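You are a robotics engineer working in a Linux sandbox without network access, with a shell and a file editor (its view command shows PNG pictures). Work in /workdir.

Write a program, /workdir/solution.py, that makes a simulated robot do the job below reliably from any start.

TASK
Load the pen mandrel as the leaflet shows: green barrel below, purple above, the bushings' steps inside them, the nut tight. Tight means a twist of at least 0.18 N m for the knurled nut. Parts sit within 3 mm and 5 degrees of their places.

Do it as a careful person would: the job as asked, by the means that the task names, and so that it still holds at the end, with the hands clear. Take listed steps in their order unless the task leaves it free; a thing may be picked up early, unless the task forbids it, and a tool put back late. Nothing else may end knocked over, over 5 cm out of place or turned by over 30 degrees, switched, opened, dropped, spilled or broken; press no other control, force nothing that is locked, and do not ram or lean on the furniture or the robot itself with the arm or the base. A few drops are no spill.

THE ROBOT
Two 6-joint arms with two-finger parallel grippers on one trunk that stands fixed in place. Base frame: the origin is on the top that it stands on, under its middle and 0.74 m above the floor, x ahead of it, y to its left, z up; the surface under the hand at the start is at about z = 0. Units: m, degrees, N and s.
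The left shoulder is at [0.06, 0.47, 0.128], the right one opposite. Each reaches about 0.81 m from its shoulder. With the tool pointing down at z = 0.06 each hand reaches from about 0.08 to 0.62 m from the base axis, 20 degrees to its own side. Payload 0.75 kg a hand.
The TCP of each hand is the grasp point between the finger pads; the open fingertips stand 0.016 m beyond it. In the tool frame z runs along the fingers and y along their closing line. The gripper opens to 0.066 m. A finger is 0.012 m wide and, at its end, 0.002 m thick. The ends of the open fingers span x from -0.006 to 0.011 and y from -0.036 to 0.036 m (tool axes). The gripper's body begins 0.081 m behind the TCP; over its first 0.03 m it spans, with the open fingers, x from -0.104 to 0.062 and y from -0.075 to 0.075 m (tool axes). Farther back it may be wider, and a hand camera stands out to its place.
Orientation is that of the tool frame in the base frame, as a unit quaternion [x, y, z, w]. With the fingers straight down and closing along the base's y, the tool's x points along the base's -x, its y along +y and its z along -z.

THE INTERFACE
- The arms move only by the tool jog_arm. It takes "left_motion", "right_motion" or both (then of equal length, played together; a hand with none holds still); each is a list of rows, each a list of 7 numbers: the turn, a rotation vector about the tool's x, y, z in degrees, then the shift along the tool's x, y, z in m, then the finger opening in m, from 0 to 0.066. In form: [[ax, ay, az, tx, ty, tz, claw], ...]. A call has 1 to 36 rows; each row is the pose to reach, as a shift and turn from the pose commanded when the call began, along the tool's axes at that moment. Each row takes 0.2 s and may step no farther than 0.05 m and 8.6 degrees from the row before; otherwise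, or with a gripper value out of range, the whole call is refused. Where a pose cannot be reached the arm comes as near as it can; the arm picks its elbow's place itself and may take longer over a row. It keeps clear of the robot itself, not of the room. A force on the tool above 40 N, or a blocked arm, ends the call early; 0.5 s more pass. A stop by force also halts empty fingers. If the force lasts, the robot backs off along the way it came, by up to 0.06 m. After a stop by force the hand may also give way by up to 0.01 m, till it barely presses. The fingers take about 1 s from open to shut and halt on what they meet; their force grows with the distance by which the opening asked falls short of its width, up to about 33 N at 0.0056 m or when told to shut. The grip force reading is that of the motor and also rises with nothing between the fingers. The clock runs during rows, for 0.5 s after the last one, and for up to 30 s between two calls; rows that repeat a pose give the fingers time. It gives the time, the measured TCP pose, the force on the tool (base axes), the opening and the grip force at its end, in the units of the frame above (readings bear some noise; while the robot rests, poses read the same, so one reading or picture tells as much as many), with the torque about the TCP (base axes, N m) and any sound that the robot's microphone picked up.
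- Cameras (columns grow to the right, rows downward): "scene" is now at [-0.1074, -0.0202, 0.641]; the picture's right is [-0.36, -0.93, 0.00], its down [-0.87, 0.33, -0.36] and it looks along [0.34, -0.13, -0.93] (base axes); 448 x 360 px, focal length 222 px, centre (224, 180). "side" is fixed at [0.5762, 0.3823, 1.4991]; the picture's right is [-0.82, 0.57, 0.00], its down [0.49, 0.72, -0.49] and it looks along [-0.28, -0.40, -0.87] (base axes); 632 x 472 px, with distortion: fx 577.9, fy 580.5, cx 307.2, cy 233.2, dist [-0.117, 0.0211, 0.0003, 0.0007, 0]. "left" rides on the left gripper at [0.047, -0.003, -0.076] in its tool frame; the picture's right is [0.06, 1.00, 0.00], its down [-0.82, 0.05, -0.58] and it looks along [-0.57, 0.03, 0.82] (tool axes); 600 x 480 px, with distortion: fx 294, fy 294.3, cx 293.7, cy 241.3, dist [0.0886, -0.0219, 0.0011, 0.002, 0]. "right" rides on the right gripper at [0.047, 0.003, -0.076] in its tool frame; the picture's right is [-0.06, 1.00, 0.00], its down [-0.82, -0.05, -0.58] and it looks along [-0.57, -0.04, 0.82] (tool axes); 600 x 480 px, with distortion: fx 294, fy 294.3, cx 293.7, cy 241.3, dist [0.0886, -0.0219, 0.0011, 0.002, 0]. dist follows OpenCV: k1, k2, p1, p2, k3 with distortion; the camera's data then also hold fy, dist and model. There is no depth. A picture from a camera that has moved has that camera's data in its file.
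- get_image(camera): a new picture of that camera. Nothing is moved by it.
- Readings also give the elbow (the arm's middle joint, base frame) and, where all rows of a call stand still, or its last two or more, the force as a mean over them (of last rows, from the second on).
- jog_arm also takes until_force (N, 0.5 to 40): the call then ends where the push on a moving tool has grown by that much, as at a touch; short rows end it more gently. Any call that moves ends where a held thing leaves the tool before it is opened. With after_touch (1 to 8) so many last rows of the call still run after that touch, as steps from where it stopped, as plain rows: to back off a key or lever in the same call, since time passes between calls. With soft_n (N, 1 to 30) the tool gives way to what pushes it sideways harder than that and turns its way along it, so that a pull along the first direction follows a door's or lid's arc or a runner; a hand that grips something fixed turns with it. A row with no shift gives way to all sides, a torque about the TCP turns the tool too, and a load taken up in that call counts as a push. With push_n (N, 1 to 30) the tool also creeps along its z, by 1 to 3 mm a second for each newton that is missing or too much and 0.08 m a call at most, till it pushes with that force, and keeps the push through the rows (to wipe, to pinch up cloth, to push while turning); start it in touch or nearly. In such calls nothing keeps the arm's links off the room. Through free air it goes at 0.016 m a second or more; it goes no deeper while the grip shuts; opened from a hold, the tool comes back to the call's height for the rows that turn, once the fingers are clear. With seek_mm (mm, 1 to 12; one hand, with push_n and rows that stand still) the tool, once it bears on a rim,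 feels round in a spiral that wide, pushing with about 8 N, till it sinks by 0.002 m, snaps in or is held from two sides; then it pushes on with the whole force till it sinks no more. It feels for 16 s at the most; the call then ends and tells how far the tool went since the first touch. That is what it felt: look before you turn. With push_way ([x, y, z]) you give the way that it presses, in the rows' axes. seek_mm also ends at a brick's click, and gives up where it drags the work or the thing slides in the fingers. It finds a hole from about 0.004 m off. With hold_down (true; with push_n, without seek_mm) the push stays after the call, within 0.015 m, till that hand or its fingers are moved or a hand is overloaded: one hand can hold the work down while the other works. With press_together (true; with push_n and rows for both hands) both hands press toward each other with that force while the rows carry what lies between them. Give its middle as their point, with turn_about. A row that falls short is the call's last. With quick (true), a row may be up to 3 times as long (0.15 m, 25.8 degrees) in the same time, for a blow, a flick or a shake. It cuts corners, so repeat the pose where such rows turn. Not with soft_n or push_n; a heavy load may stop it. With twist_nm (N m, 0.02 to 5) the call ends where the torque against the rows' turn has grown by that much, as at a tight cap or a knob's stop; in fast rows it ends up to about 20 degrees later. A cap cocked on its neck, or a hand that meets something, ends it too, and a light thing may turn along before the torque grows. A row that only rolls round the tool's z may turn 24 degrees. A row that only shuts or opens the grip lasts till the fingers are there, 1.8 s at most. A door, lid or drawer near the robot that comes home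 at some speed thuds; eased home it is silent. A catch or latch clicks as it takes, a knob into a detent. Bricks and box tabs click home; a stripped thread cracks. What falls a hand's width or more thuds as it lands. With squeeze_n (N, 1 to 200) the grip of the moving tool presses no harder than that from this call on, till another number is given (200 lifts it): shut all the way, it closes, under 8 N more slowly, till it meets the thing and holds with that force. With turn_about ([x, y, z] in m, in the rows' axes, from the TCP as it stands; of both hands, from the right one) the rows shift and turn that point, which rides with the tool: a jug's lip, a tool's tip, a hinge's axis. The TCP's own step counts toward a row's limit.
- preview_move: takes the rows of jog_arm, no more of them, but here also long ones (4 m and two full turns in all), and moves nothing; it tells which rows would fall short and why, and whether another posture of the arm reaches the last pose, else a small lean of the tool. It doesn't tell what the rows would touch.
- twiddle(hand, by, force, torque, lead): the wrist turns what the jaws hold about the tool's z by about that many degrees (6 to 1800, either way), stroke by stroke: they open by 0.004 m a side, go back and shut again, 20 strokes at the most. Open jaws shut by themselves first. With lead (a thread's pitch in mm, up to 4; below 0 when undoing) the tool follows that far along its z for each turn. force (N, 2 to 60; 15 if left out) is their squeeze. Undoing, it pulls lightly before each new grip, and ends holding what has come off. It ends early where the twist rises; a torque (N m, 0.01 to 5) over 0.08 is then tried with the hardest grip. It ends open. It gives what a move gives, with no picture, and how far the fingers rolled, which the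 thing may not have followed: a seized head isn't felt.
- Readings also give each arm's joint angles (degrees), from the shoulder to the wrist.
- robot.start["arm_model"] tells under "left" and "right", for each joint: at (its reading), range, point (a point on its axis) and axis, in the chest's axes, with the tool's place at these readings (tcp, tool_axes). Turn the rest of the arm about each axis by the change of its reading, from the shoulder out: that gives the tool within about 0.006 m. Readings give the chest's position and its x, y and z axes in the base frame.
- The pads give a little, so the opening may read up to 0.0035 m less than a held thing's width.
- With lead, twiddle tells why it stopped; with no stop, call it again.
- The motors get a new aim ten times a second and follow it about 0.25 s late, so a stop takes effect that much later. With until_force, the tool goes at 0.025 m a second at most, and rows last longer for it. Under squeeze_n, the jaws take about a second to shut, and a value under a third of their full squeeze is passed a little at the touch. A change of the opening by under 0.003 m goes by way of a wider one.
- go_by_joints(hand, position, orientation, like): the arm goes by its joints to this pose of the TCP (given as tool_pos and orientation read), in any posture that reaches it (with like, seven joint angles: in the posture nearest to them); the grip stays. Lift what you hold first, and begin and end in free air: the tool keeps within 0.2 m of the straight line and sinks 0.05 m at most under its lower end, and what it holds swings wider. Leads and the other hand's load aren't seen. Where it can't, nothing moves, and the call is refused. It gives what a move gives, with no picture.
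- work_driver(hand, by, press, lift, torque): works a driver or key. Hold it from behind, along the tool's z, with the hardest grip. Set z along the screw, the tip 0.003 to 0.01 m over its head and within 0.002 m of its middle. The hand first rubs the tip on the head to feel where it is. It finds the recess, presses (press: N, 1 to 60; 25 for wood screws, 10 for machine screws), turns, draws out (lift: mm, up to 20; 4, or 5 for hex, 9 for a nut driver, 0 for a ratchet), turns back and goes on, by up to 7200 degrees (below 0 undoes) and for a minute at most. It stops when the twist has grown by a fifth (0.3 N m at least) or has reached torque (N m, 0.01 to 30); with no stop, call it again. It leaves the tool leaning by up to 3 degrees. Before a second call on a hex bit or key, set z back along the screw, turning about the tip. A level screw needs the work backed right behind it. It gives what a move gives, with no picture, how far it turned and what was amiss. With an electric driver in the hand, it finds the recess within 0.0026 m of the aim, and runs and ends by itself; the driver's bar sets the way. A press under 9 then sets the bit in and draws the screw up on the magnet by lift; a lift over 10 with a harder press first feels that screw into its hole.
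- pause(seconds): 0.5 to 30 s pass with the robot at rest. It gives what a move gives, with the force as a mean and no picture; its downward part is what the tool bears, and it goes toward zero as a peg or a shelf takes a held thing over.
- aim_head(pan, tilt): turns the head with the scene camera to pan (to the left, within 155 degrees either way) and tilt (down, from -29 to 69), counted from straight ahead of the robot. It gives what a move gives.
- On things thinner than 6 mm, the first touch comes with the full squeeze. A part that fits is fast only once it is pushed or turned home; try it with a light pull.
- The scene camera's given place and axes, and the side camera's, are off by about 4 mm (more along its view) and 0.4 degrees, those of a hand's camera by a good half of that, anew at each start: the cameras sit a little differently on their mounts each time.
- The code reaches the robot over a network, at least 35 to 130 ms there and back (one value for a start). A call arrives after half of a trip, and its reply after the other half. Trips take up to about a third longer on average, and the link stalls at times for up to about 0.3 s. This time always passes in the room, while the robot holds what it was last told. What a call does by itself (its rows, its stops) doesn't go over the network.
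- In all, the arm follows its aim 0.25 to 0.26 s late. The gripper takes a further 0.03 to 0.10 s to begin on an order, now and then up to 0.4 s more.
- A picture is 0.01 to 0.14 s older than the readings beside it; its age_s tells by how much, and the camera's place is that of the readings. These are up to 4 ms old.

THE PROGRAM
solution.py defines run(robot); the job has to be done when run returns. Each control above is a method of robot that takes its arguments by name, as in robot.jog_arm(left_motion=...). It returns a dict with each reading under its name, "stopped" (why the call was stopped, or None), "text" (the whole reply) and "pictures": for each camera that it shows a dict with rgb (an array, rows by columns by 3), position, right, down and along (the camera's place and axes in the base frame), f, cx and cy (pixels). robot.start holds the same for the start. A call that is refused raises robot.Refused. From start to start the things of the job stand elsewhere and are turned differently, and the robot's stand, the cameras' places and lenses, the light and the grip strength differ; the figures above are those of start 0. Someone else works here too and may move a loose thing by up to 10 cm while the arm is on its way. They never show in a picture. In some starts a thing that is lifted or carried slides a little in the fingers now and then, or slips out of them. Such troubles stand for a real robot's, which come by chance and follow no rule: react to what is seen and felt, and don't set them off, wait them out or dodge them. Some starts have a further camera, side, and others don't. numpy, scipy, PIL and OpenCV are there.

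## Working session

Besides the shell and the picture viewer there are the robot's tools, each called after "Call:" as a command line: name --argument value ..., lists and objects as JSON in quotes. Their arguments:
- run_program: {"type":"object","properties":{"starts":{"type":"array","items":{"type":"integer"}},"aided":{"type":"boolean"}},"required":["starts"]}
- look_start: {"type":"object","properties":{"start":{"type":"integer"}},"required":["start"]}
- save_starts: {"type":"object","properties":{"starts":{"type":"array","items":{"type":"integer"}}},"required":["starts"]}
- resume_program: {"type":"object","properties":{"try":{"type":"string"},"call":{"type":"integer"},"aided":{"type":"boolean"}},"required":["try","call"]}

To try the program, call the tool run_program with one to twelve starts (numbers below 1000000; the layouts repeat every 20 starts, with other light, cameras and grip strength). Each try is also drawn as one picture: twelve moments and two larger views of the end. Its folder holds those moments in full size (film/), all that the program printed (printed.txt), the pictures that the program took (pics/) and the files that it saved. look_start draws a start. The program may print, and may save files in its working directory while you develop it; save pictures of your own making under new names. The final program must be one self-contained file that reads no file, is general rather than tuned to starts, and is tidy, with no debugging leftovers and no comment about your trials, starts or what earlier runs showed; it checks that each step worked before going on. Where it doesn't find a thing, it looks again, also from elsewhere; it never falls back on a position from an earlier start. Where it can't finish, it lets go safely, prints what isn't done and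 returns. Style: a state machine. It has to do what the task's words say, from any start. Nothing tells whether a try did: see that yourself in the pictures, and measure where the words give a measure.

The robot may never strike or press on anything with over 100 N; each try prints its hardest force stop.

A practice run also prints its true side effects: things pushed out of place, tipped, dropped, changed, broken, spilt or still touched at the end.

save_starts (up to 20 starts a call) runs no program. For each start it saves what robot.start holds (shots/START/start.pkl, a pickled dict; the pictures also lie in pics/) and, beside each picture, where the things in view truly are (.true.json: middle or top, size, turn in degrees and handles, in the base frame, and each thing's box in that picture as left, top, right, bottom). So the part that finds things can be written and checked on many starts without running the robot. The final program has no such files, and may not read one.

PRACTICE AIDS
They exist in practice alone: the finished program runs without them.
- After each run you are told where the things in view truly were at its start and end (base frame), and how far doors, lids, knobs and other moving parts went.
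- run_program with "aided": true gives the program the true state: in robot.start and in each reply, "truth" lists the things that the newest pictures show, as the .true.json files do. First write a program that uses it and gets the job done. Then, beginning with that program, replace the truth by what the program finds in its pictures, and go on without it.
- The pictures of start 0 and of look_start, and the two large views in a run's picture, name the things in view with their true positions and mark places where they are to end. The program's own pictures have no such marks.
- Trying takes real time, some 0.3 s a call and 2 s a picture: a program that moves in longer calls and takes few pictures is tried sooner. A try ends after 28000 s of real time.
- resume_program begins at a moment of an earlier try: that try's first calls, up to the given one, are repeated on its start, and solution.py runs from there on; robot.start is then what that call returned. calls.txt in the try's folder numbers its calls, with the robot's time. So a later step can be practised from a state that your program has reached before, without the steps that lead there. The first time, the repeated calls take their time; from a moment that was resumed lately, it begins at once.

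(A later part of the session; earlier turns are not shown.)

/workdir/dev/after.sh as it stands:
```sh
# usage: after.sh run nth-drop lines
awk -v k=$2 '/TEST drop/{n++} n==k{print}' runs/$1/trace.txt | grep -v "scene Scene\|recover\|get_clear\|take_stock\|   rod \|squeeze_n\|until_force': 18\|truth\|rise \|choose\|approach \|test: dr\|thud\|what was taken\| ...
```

Call:
run_program --starts '[90,91,92,93,94,95]' --aided true

```text
start 90: the program ran to its end; ended at 298 s after 128 calls; force stops 0; side effects: none; picture: runs/024_start90/film.png
truly, at the start (base frame, m): green pen barrel middle [0.235, -0.37, 0.041], turned 90.0 degrees; purple pen barrel middle [0.235, -0.09, 0.036], turned 90.0 degrees; knurled nut middle [0.2, -0.46, 0.023], turned -90.0 degrees; mandrel leaflet middle [0.437, -0.287, 0.133], turned -83.0 degrees; blue t-shirt middle [0.342, 0.233, 0.031]; mandrel stand middle [0.2, -0.23, 0.126], turned -90.0 degrees; mandrel parts board middle [0.2, -0.23, 0.013], turned -90.0 degrees; folded green t-shirt middle [0.095, 0.195, 0.031], turned -89.0 degrees
truly, at the end (base frame, m): black spacer middle [0.165, -0.12, 0.024], turned 90.0 degrees; end bushing middle [0.165, -0.4, 0.025], turned 90.0 degrees; green pen barrel middle [0.235, -0.37, 0.041], turned 90.0 degrees; purple pen barrel middle [0.235, -0.09, 0.036], turned 90.0 degrees; end bushing middle [0.2, -0.229, 0.233], turned 78.0 degrees; black spacer middle [0.165, -0.34, 0.024], turned 90.0 degrees; knurled nut middle [0.2, -0.46, 0.023], turned -90.0 degrees; mandrel stand middle [0.2, -0.23, 0.126], turned -90.0 degrees; mandrel parts board middle [0.2, -0.23, 0.013], turned -90.0 degrees; blue t-shirt middle [0.342, 0.233, 0.031]; mandrel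 leaflet middle [0.437, -0.287, 0.133], turned -83.0 degrees; folded green t-shirt middle [0.095, 0.195, 0.031], turned -89.0 degrees; folded green t-shirt middle [0.105, 0.199, 0.01], turned -91.0 degrees
[37] test: dropped
[128] Not done: upper end bushing, black spacer, lower end bushing, green barrel, double bushing, purple barrel, black spacer, knurled nut

start 91: the program ran to its end; ended at 524 s after 200 calls; force stops 0; side effects: none; picture: runs/024_start91/film.png
truly, at the start (base frame, m): black spacer middle [0.165, -0.12, 0.024], turned 90.0 degrees; green pen barrel middle [0.235, -0.37, 0.041], turned 90.0 degrees; purple pen barrel middle [0.235, -0.09, 0.036], turned 90.0 degrees; knurled nut middle [0.2, -0.46, 0.023], turned -90.0 degrees; mandrel leaflet middle [0.423, -0.319, 0.133], turned -91.0 degrees; blue t-shirt middle [0.342, 0.233, 0.031]; mandrel stand middle [0.2, -0.23, 0.126], turned -90.0 degrees; mandrel parts board middle [0.2, -0.23, 0.013], turned -90.0 degrees; folded green t-shirt middle [0.095, 0.195, 0.031], turned -89.0 degrees
truly, at the end (base frame, m): black spacer middle [0.165, -0.12, 0.024], turned 90.0 degrees; green pen barrel middle [0.213, -0.028, 0.024], turned 160.0 degrees; double bushing middle [0.165, 0.0, 0.03], turned 90.0 degrees; purple pen barrel middle [0.235, -0.09, 0.036], turned 90.0 degrees; end bushing middle [0.165, -0.06, 0.027], turned 90.0 degrees; knurled nut middle [0.2, -0.46, 0.023], turned -90.0 degrees; mandrel stand middle [0.2, -0.23, 0.126], turned -90.0 degrees; blue t-shirt middle [0.342, 0.233, 0.031]; mandrel parts board middle [0.2, -0.23, 0.013], turned -90.0 degrees; mandrel leaflet middle [0.423, -0.319, 0.133], turned -91.0 degrees; folded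 green t-shirt middle [0.095, 0.195, 0.031], turned -89.0 degrees; folded green t-shirt middle [0.105, 0.199, 0.01], turned -91.0 degrees
[38] test: dropped
[104] the hand did not get where it was sent
[152] the hand did not get where it was sent
[198] the hand did not get where it was sent
[200] Not done: green barrel, black spacer, lower end bushing, double bushing, purple barrel, upper end bushing, black spacer, knurled nut

start 92: the program ran to its end; ended at 256 s after 153 calls; force stops 0; side effects: none; picture: runs/024_start92/film.png
truly, at the start (base frame, m): black spacer middle [0.165, -0.12, 0.024], turned 90.0 degrees; green pen barrel middle [0.235, -0.37, 0.041], turned 90.0 degrees; double bushing middle [0.165, 0.0, 0.03], turned 90.0 degrees; purple pen barrel middle [0.235, -0.09, 0.036], turned 90.0 degrees; end bushing middle [0.165, -0.06, 0.027], turned 90.0 degrees; black spacer middle [0.165, -0.34, 0.024], turned 90.0 degrees; knurled nut middle [0.2, -0.46, 0.023], turned -90.0 degrees; mandrel leaflet middle [0.432, -0.263, 0.133], turned -89.0 degrees; blue t-shirt middle [0.342, 0.233, 0.031]; mandrel stand middle [0.2, -0.23, 0.126], turned -90.0 degrees; red t-shirt middle [0.668, -0.323, 0.031]; mandrel parts board middle [0.2, -0.23, 0.013], turned -90.0 degrees; folded green t-shirt middle [0.095, 0.195, 0.031], turned -89.0 degrees; folded green t-shirt middle [0.105, 0.199, 0.01], turned -91.0 degrees
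truly, at the end (base frame, m): black spacer middle [0.165, -0.12, 0.024], turned 90.0 degrees; end bushing middle [0.2, -0.23, 0.061], turned 162.0 degrees; green pen barrel middle [0.235, -0.37, 0.041], turned 90.0 degrees; double bushing middle [0.165, 0.0, 0.03], turned 90.0 degrees; purple pen barrel middle [0.235, -0.09, 0.036], turned 90.0 degrees; end bushing middle [0.165, -0.06, 0.027], turned 90.0 degrees; black spacer middle [0.165, -0.34, 0.024], turned 90.0 degrees; knurled nut middle [0.2, -0.46, 0.023], turned -90.0 degrees; mandrel stand middle [0.2, -0.23, 0.126], turned -90.0 degrees; mandrel parts board middle [0.2, -0.23, 0.013], turned -90.0 degrees; blue t-shirt middle [0.342, 0.233, 0.031]; mandrel leaflet middle [0.432, -0.263, 0.133], turned -89.0 degrees; folded green t-shirt middle [0.095, 0.195, 0.031], turned -89.0 degrees; folded green t-shirt middle [0.105, 0.199, 0.01], turned -91.0 degrees
[83] test: dropped
[86] the hand did not get where it was sent
[153] Not done: lower end bushing, black spacer, green barrel, double bushing, purple barrel, upper end bushing, black spacer, knurled nut

start 93: the program ran to its end; ended at 290 s after 116 calls; force stops 0; side effects: none; picture: runs/024_start93/film.png
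truly, at the start (base frame, m): black spacer middle [0.165, -0.12, 0.024], turned 90.0 degrees; end bushing middle [0.165, -0.4, 0.025], turned 90.0 degrees; green pen barrel middle [0.235, -0.37, 0.041], turned 90.0 degrees; double bushing middle [0.165, 0.0, 0.03], turned 90.0 degrees; purple pen barrel middle [0.235, -0.09, 0.036], turned 90.0 degrees; end bushing middle [0.165, -0.06, 0.027], turned 90.0 degrees; black spacer middle [0.165, -0.34, 0.024], turned 90.0 degrees; knurled nut middle [0.2, -0.46, 0.023], turned -90.0 degrees; mandrel leaflet middle [0.433, -0.316, 0.133], turned -81.0 degrees; blue t-shirt middle [0.342, 0.233, 0.031]; red t-shirt middle [0.668, -0.323, 0.031]; mandrel stand middle [0.2, -0.23, 0.126], turned -90.0 degrees; mandrel parts board middle [0.2, -0.23, 0.013], turned -90.0 degrees; folded green t-shirt middle [0.095, 0.195, 0.031], turned -89.0 degrees; folded green t-shirt middle [0.105, 0.199, 0.01], turned -91.0 degrees
truly, at the end (base frame, m): black spacer middle [0.165, -0.12, 0.024], turned 90.0 degrees; end bushing middle [0.165, -0.4, 0.025], turned 90.0 degrees; green pen barrel middle [0.235, -0.37, 0.041], turned 90.0 degrees; double bushing middle [0.2, -0.23, 0.064], turned 41.0 degrees; purple pen barrel middle [0.235, -0.09, 0.036], turned 90.0 degrees; end bushing middle [0.165, -0.06, 0.027], turned 90.0 degrees; black spacer middle [0.165, -0.34, 0.024], turned 90.0 degrees; knurled nut middle [0.2, -0.46, 0.023], turned -90.0 degrees; mandrel stand middle [0.2, -0.23, 0.126], turned -90.0 degrees; mandrel parts board middle [0.2, -0.23, 0.013], turned -90.0 degrees; blue t-shirt middle [0.342, 0.233, 0.031]; mandrel leaflet middle [0.433, -0.316, 0.133], turned -81.0 degrees; folded green t-shirt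 middle [0.095, 0.195, 0.031], turned -89.0 degrees; folded green t-shirt middle [0.105, 0.199, 0.01], turned -91.0 degrees
[39] test: dropped
[116] Not done: double bushing, black spacer, lower end bushing, green barrel, purple barrel, upper end bushing, black spacer, knurled nut

start 94: the program ran to its end; ended at 494 s after 174 calls; force stops 0; side effects: none; picture: runs/024_start94/film.png
truly, at the start (base frame, m): black spacer middle [0.165, -0.12, 0.024], turned 90.0 degrees; green pen barrel middle [0.235, -0.37, 0.041], turned 90.0 degrees; purple pen barrel middle [0.235, -0.09, 0.036], turned 90.0 degrees; knurled nut middle [0.2, -0.46, 0.023], turned -90.0 degrees; mandrel leaflet middle [0.405, -0.276, 0.133], turned -86.0 degrees; blue t-shirt middle [0.342, 0.233, 0.031]; mandrel stand middle [0.2, -0.23, 0.126], turned -90.0 degrees; mandrel parts board middle [0.2, -0.23, 0.013], turned -90.0 degrees; folded green t-shirt middle [0.095, 0.195, 0.031], turned -89.0 degrees
truly, at the end (base frame, m): black spacer middle [0.165, -0.12, 0.024], turned 90.0 degrees; green pen barrel middle [0.235, -0.37, 0.041], turned 90.0 degrees; double bushing middle [0.165, 0.0, 0.03], turned 90.0 degrees; purple pen barrel middle [0.235, -0.09, 0.036], turned 90.0 degrees; end bushing middle [0.225, -0.041, 0.022], turned 105.0 degrees; knurled nut middle [0.2, -0.46, 0.023], turned -90.0 degrees; mandrel stand middle [0.2, -0.23, 0.126], turned -90.0 degrees; blue t-shirt middle [0.342, 0.233, 0.031]; mandrel parts board middle [0.2, -0.23, 0.013], turned -90.0 degrees; mandrel leaflet middle [0.405, -0.276, 0.133], turned -86.0 degrees; folded green t-shirt middle [0.095, 0.195, 0.031], turned -89.0 degrees; folded green t-shirt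 middle [0.105, 0.199, 0.01], turned -91.0 degrees
[37] test: dropped
[81] what was taken for the upper end bushing is out of reach
[81] no upper end bushing is to be had
[128] what was taken for the upper end bushing is out of reach
[128] no upper end bushing is to be had
[172] what was taken for the upper end bushing is out of reach
[172] no upper end bushing is to be had
[174] Not done: upper end bushing, black spacer, lower end bushing, green barrel, double bushing, purple barrel, black spacer, knurled nut

start 95: the program ran to its end; ended at 291 s after 115 calls; force stops 0; side effects: none; picture: runs/024_start95/film.png
truly, at the start (base frame, m): black spacer middle [0.165, -0.12, 0.024], turned 90.0 degrees; green pen barrel middle [0.235, -0.37, 0.041], turned 90.0 degrees; purple pen barrel middle [0.235, -0.09, 0.036], turned 90.0 degrees; black spacer middle [0.165, -0.34, 0.024], turned 90.0 degrees; knurled nut middle [0.2, -0.46, 0.023], turned -90.0 degrees; mandrel leaflet middle [0.442, -0.3, 0.133], turned -96.0 degrees; blue t-shirt middle [0.342, 0.233, 0.031]; mandrel stand middle [0.2, -0.23, 0.126], turned -90.0 degrees; mandrel parts board middle [0.2, -0.23, 0.013], turned -90.0 degrees; folded green t-shirt middle [0.095, 0.195, 0.031], turned -89.0 degrees
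truly, at the end (base frame, m): black spacer middle [0.165, -0.12, 0.024], turned 90.0 degrees; end bushing middle [0.165, -0.4, 0.025], turned 90.0 degrees; green pen barrel middle [0.235, -0.37, 0.041], turned 90.0 degrees; purple pen barrel middle [0.199, -0.23, 0.072], turned 111.0 degrees; black spacer middle [0.165, -0.34, 0.024], turned 90.0 degrees; knurled nut middle [0.2, -0.46, 0.023], turned -90.0 degrees; mandrel stand middle [0.2, -0.23, 0.126], turned -90.0 degrees; blue t-shirt middle [0.342, 0.233, 0.031]; mandrel parts board middle [0.2, -0.23, 0.013], turned -90.0 degrees; mandrel leaflet middle [0.442, -0.3, 0.133], turned -96.0 degrees; folded green t-shirt middle [0.095, 0.195, 0.031], turned -89.0 degrees; folded green t-shirt middle [0.105, 0.199, 0.01], turned -91.0 degrees
[38] test: dropped
[115] Not done: purple barrel, black spacer, lower end bushing, green barrel, double bushing, upper end bushing, black spacer, knurled nut
```

```bash
cd /workdir; for s in 90 91 92 93 94 95; do echo "== $s"; W=200 bash dev/after.sh 024_start$s 1 60 | grep -v "settle True\|down_to\|locate [a-z ]* 0\.[0-3]\|^       \[ 0\.3\|finish\|Not done\|carry\|pick_up" | head -15; done; grep truth runs/024_start90/trace.txt | tail -2; grep truth runs/024_start92/trace.txt | tail -1
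```

```text
== 90
  TEST drop upper end bushing [ 0.2315 -0.0326  0.0865]
   [37] {} p [ 0.2316 -0.0324  0.086 ] f [5.0, 8.8, 0.7] tz 0.01 w 0.0447 ['the right upper arm leant on something, up to 17 N', 'hardest press of base, trunk or arm so far: 91 N']
   [38] {} p [ 0.2034 -0.0991  0.291 ] f [4.2, 10.3, 5.7] tz 0.03 w 0.0447 ['hardest press of base, trunk or arm so far: 91 N']
   [39] {} p [ 0.2035 -0.0993  0.291 ] f [3.7, 10.3, 4.7] tz 0.01 w 0.0447 ['hardest press of base, trunk or arm so far: 91 N']
   [40] {} p [ 0.1766 -0.2679  0.157 ] f [-1.0, -1.4, 2.3] tz -0.08 w 0.0447 ['hardest press of base, trunk or arm so far: 91 N']
[41] t=114.9 search upper end bushing
   [43] {} p [ 0.1802 -0.2194  0.29  ] f [-1.9, -2.3, -2.2] tz 0.02 w 0.0658 ['hardest press of base, trunk or arm so far: 91 N']
   [46] {} p [ 0.1981 -0.2266  0.287 ] f [-0.6, -2.0, -2.3] tz 0.0 w 0.0658 ['hardest press of base, trunk or arm so far: 91 N']
   [49] {} p [ 0.1919 -0.0308  0.1673] f [-1.8, -9.5, -1.5] tz -0.04 w 0.0658 ['hardest press of base, trunk or arm so far: 91 N']
   [50] {} p [ 0.1895 -0.0359  0.1689] f [2.9, 10.5, 0.9] tz -0.02 w 0.0658 ['hardest press of base, trunk or arm so far: 91 N']
   [53] {} p [ 0.191  -0.1028  0.1701] f [2.3, 9.0, 1.2] tz 0.01 w 0.0658 ['hardest press of base, trunk or arm so far: 91 N']
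   [56] {} p [ 0.1983 -0.3457  0.1692] f [-0.2, 0.3, 4.1] tz -0.03 w 0.0658 ['hardest press of base, trunk or arm so far: 91 N']
   [59] {} p [ 0.1999 -0.4113  0.1691] f [3.7, 2.1, 2.0] tz -0.02 w 0.0658 ['hardest press of base, trunk or arm so far: 91 N']
   [62] {} p [ 0.1982 -0.4196  0.2037] f [0.4, 0.8, -4.7] tz -0.01 w 0.0658 ['hardest press of base, trunk or arm so far: 91 N']
   [65] {} p [ 0.1943 -0.3452  0.2007] f [-2.1, -3.4, -3.0] tz 0.0 w 0.0658 ['hardest press of base, trunk or arm so far: 91 N']
== 91
  TEST drop green barrel [ 0.258 -0.006  0.087]
   [38] {} p [ 0.2584 -0.0065  0.0849] f [4.0, 6.3, 1.6] tz 0.07 w 0.0454 ['the right upper arm leant on something, up to 24 N', 'hardest press of base, trunk or arm so far: 43 N']
   [39] {} p [ 0.2166 -0.1061  0.2893] f [1.8, 3.4, -2.1] tz 0.04 w 0.0454 ['hardest press of base, trunk or arm so far: 43 N']
   [40] {} p [ 0.2167 -0.1067  0.2907] f [3.6, 7.2, 1.9] tz 0.08 w 0.0454 ['hardest press of base, trunk or arm so far: 43 N']
   [41] {} p [ 0.1799 -0.2709  0.1582] f [0.1, -0.9, 4.1] tz -0.05 w 0.0454 ['hardest press of base, trunk or arm so far: 43 N']
[42] t=113.7 search green barrel
   [44] {} p [ 0.1857 -0.2234  0.2928] f [-2.6, -4.7, -4.2] tz 0.0 w 0.066 ['hardest press of base, trunk or arm so far: 43 N']
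   [47] {} p [ 0.2034 -0.2314  0.2922] f [-0.2, -0.8, -0.3] tz -0.03 w 0.066 ['hardest press of base, trunk or arm so far: 43 N']
   [50] {} p [ 0.1979 -0.0357  0.1697] f [-2.3, -9.2, -2.2] tz 0.04 w 0.066 ['hardest press of base, trunk or arm so far: 43 N']
   [53] {} p [ 0.1997 -0.1097  0.1704] f [2.5, 8.8, 1.8] tz -0.06 w 0.066 ['hardest press of base, trunk or arm so far: 43 N']
   [56] {} p [ 0.1984 -0.3503  0.1694] f [-0.6, -0.4, 3.8] tz 0.02 w 0.066 ['hardest press of base, trunk or arm so far: 43 N']
   [59] {} p [ 0.1987 -0.4194  0.1652] f [3.9, 1.5, 1.4] tz -0.01 w 0.066 ['hardest press of base, trunk or arm so far: 43 N']
   [62] {} p [ 0.2023 -0.4166  0.2026] f [-0.8, -0.4, -3.7] tz -0.02 w 0.066 ['hardest press of base, trunk or arm so far: 43 N']
   [65] {} p [ 0.2006 -0.3474  0.1988] f [-2.5, -2.6, -2.9] tz -0.02 w 0.066 ['hardest press of base, trunk or arm so far: 43 N']
   [68] {} p [ 0.1967 -0.1081  0.1934] f [2.6, 8.7, 2.7] tz 0.02 w 0.066 ['hardest press of base, trunk or arm so far: 43 N']
== 92
  TEST drop lower end bushing [ 0.2178 -0.0384  0.0588]
   [83] {} p [ 0.218  -0.038   0.0592] f [-1.8, -2.4, 2.3] tz -0.04 w 0.0454 ['the right upper arm leant on something, up to 4 N']
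   [84] {} p [ 0.2191 -0.0517  0.0805] f [6.2, 22.1, -0.8] tz -0.08 w 0.0454 ['right hand out of reach, approached as far as the arm can: row 4 (row 4: joint 5 at its end (1 is at the shoulder); short
   [86] {} p [ 0.2158 -0.0672  0.115 ] f [5.4, 19.2, -0.1] tz -0.03 w 0.0454 ['right hand out of reach, approached as far as the arm can: row 3 (row 3: joint 5 at its end (1 is at the shoulder); short
the hand did not get where it was sent
[90] t=119.6 search lower end bushing
      hold swing 3 lean -16 edge 0.0 
      locate lower end bushing 0.78 by [-0.1  0.6 -0.7]
      locate upper end bushing 0.61 by [ 0.5  0.4 -0. ]
      locate double bushing 0.70 by [ 1.5 -0.  -0.2]
      locate black spacer 0.57 by [ 0.3  1.2 -0.1]
      locate lower end bushing 0.82 by [-0.6  0.2 -0.1]
      held 0.78 foot by [ 1.   0.1 -2.6] axis [15.3 -0. ] -> [16.4 -0.2]
[140] t=221.8 thread lower end bushing
[146] t=229.3 feel_in lower end bushing
== 93
  TEST drop double bushing [ 0.2307 -0.0364  0.0593]
[44] t=121.5 search double bushing
       [ 0.2445 -0.0389  0.0217] L167 {'double bushing': 0.37, 'lower end bushing': 0.28, 'upper end bushing': 0.28, 'black spacer': 0.27}
      hold swing 0 lean -30 edge 5.6 LIES 100
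      locate double bushing 0.50 by [ 0.5  0.1 -0.3]
      locate double bushing 0.51 by [-0.3  0.3  0.6]
      held 0.65 foot by [ 1.1 -0.1 -0.4] axis [-49.5   0. ] -> [-49.3  -0.1]
[102] t=266.4 thread double bushing
== 94
  TEST drop upper end bushing [ 0.2337 -0.044   0.0607]
   [37] {} p [ 0.2337 -0.0436  0.0629] f [-13.3, -19.9, 2.1] tz -0.08 w 0.0448 ['the right upper arm leant on something, up to 31 N', 'hardest press of base, trunk or arm so far: 31 N']
   [38] {} p [ 0.2103 -0.0973  0.2858] f [0.4, 1.9, -2.7] tz 0.06 w 0.0448 ['the right upper arm leant on something, up to 29 N', 'hardest press of base, trunk or arm so far: 31 N']
   [39] {} p [ 0.2107 -0.0973  0.2865] f [1.8, 3.3, -1.9] tz 0.02 w 0.0448 ['hardest press of base, trunk or arm so far: 31 N']
   [40] {} p [ 0.1756 -0.2791  0.1567] f [0.2, -1.9, 3.6] tz 0.0 w 0.0448 ['hardest press of base, trunk or arm so far: 31 N']
[41] t=116.7 search upper end bushing
   [43] {} p [ 0.1829 -0.2305  0.2878] f [-2.5, -5.6, -6.1] tz -0.04 w 0.066 ['hardest press of base, trunk or arm so far: 31 N']
   [46] {} p [ 0.2015 -0.2331  0.2893] f [-2.2, -5.2, -4.9] tz -0.05 w 0.066 ['hardest press of base, trunk or arm so far: 31 N']
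   [49] {} p [ 0.2002 -0.0442  0.1671] f [-3.6, -10.1, -3.0] tz 0.02 w 0.066 ['hardest press of base, trunk or arm so far: 31 N']
   [50] {} p [ 0.2007 -0.0434  0.1695] f [-0.4, 3.6, -2.4] tz 0.03 w 0.066 ['hardest press of base, trunk or arm so far: 31 N']
   [53] {} p [ 0.1989 -0.1139  0.1714] f [3.6, 9.0, 2.5] tz 0.0 w 0.066 ['hardest press of base, trunk or arm so far: 31 N']
   [56] {} p [ 0.1947 -0.3546  0.1707] f [1.0, 0.3, 4.3] tz -0.01 w 0.066 ['hardest press of base, trunk or arm so far: 31 N']
   [59] {} p [ 0.1921 -0.4237  0.1691] f [4.9, 1.7, 2.1] tz -0.06 w 0.066 ['hardest press of base, trunk or arm so far: 31 N']
   [62] {} p [ 0.1949 -0.4237  0.2006] f [-1.6, 0.1, -4.3] tz -0.01 w 0.066 ['hardest press of base, trunk or arm so far: 31 N']
   [65] {} p [ 0.1949 -0.3539  0.2007] f [-2.4, -2.4, -3.2] tz 0.01 w 0.066 ['hardest press of base, trunk or arm so far: 31 N']
== 95
  TEST drop purple barrel [ 0.2538 -0.0077  0.1109]
   [38] {} p [ 0.2539 -0.0077  0.1082] f [1.4, 4.2, 0.4] tz -0.03 w 0.0454 ['the right upper arm leant on something, up to 16 N', 'hardest press of base, trunk or arm so far: 49 N']
   [39] {} p [ 0.2155 -0.1057  0.2935] f [3.8, 10.6, 3.4] tz -0.08 w 0.0454 ['hardest press of base, trunk or arm so far: 49 N']
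   [40] {} p [ 0.2154 -0.106   0.2935] f [3.0, 9.8, 3.9] tz 0.01 w 0.0454 ['hardest press of base, trunk or arm so far: 49 N']
   [41] {} p [ 0.1721 -0.2753  0.1589] f [-1.1, -1.0, 4.4] tz -0.01 w 0.0454 ['hardest press of base, trunk or arm so far: 49 N']
[42] t=112.5 search purple barrel
   [44] {} p [ 0.186  -0.2265  0.2867] f [-2.6, -4.6, -4.6] tz -0.01 w 0.0661 ['hardest press of base, trunk or arm so far: 49 N']
   [47] {} p [ 0.2066 -0.2311  0.2873] f [-3.1, -4.2, -5.1] tz -0.01 w 0.0661 ['hardest press of base, trunk or arm so far: 49 N']
   [50] {} p [ 0.1984 -0.0398  0.1655] f [-3.1, -9.5, -3.0] tz 0.01 w 0.0661 ['hardest press of base, trunk or arm so far: 49 N']
   [51] {} p [ 0.2028 -0.0416  0.1721] f [0.4, 0.7, -5.2] tz 0.0 w 0.0661 ['hardest press of base, trunk or arm so far: 49 N']
   [54] {} p [ 0.1996 -0.1096  0.1743] f [3.9, 9.7, 2.1] tz 0.0 w 0.0661 ['hardest press of base, trunk or arm so far: 49 N']
   [57] {} p [ 0.1972 -0.3545  0.1673] f [0.0, 0.5, 3.7] tz -0.01 w 0.0661 ['hardest press of base, trunk or arm so far: 49 N']
   [60] {} p [ 0.1983 -0.4221  0.1656] f [4.9, 1.9, 1.9] tz -0.01 w 0.0661 ['hardest press of base, trunk or arm so far: 49 N']
   [63] {} p [ 0.196  -0.4214  0.2014] f [-0.7, 0.5, -5.4] tz -0.01 w 0.0661 ['hardest press of base, trunk or arm so far: 49 N']
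   [66] {} p [ 0.1991 -0.3549  0.2007] f [-4.8, -2.5, -3.2] tz 0.03 w 0.0661 ['hardest press of base, trunk or arm so far: 49 N']
      truth: [ 0.2  -0.23] yaw -90.0 end bushing [0.0, -7.0] z[0.251, 0.272] t179
      truth: [ 0.2  -0.23] yaw -90.0 end bushing [0.0, 1.0] z[0.223, 0.244] t179
      truth: [ 0.2  -0.23] yaw -90.0 end bushing [0.0, 0.0] z[0.05, 0.071] t0
```

```bash
cd /workdir && ls runs | tail -30 && grep -l "leant on" runs/*/trace.txt runs/*/*.txt 2>/dev/null | sort -u | head -50; wc -l src/*.py
```

```text
020_start83
020_start84
020_start85
020_start86
020_start87
020_start88
021_start85
021_start86
022_start105
022_start106
022_start89
022_start90
022_start92
022_start93
022_start95
022_start99
023_start100
023_start102
023_start104
023_start106
023_start93
023_start95
023_start96
023_start97
024_start90
024_start91
024_start92
024_start93
024_start94
024_start95
runs/022_start90/trace.txt
runs/022_start92/trace.txt
runs/024_start90/trace.txt
runs/024_start91/trace.txt
runs/024_start92/trace.txt
runs/024_start94/trace.txt
runs/024_start95/trace.txt
  221 src/a_geometry.py
   66 src/b_things.py
  115 src/c_picture.py
  257 src/d_arm.py
  152 src/e_scene.py
  194 src/f_parts.py
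  620 src/g_job.py
 1625 total
```

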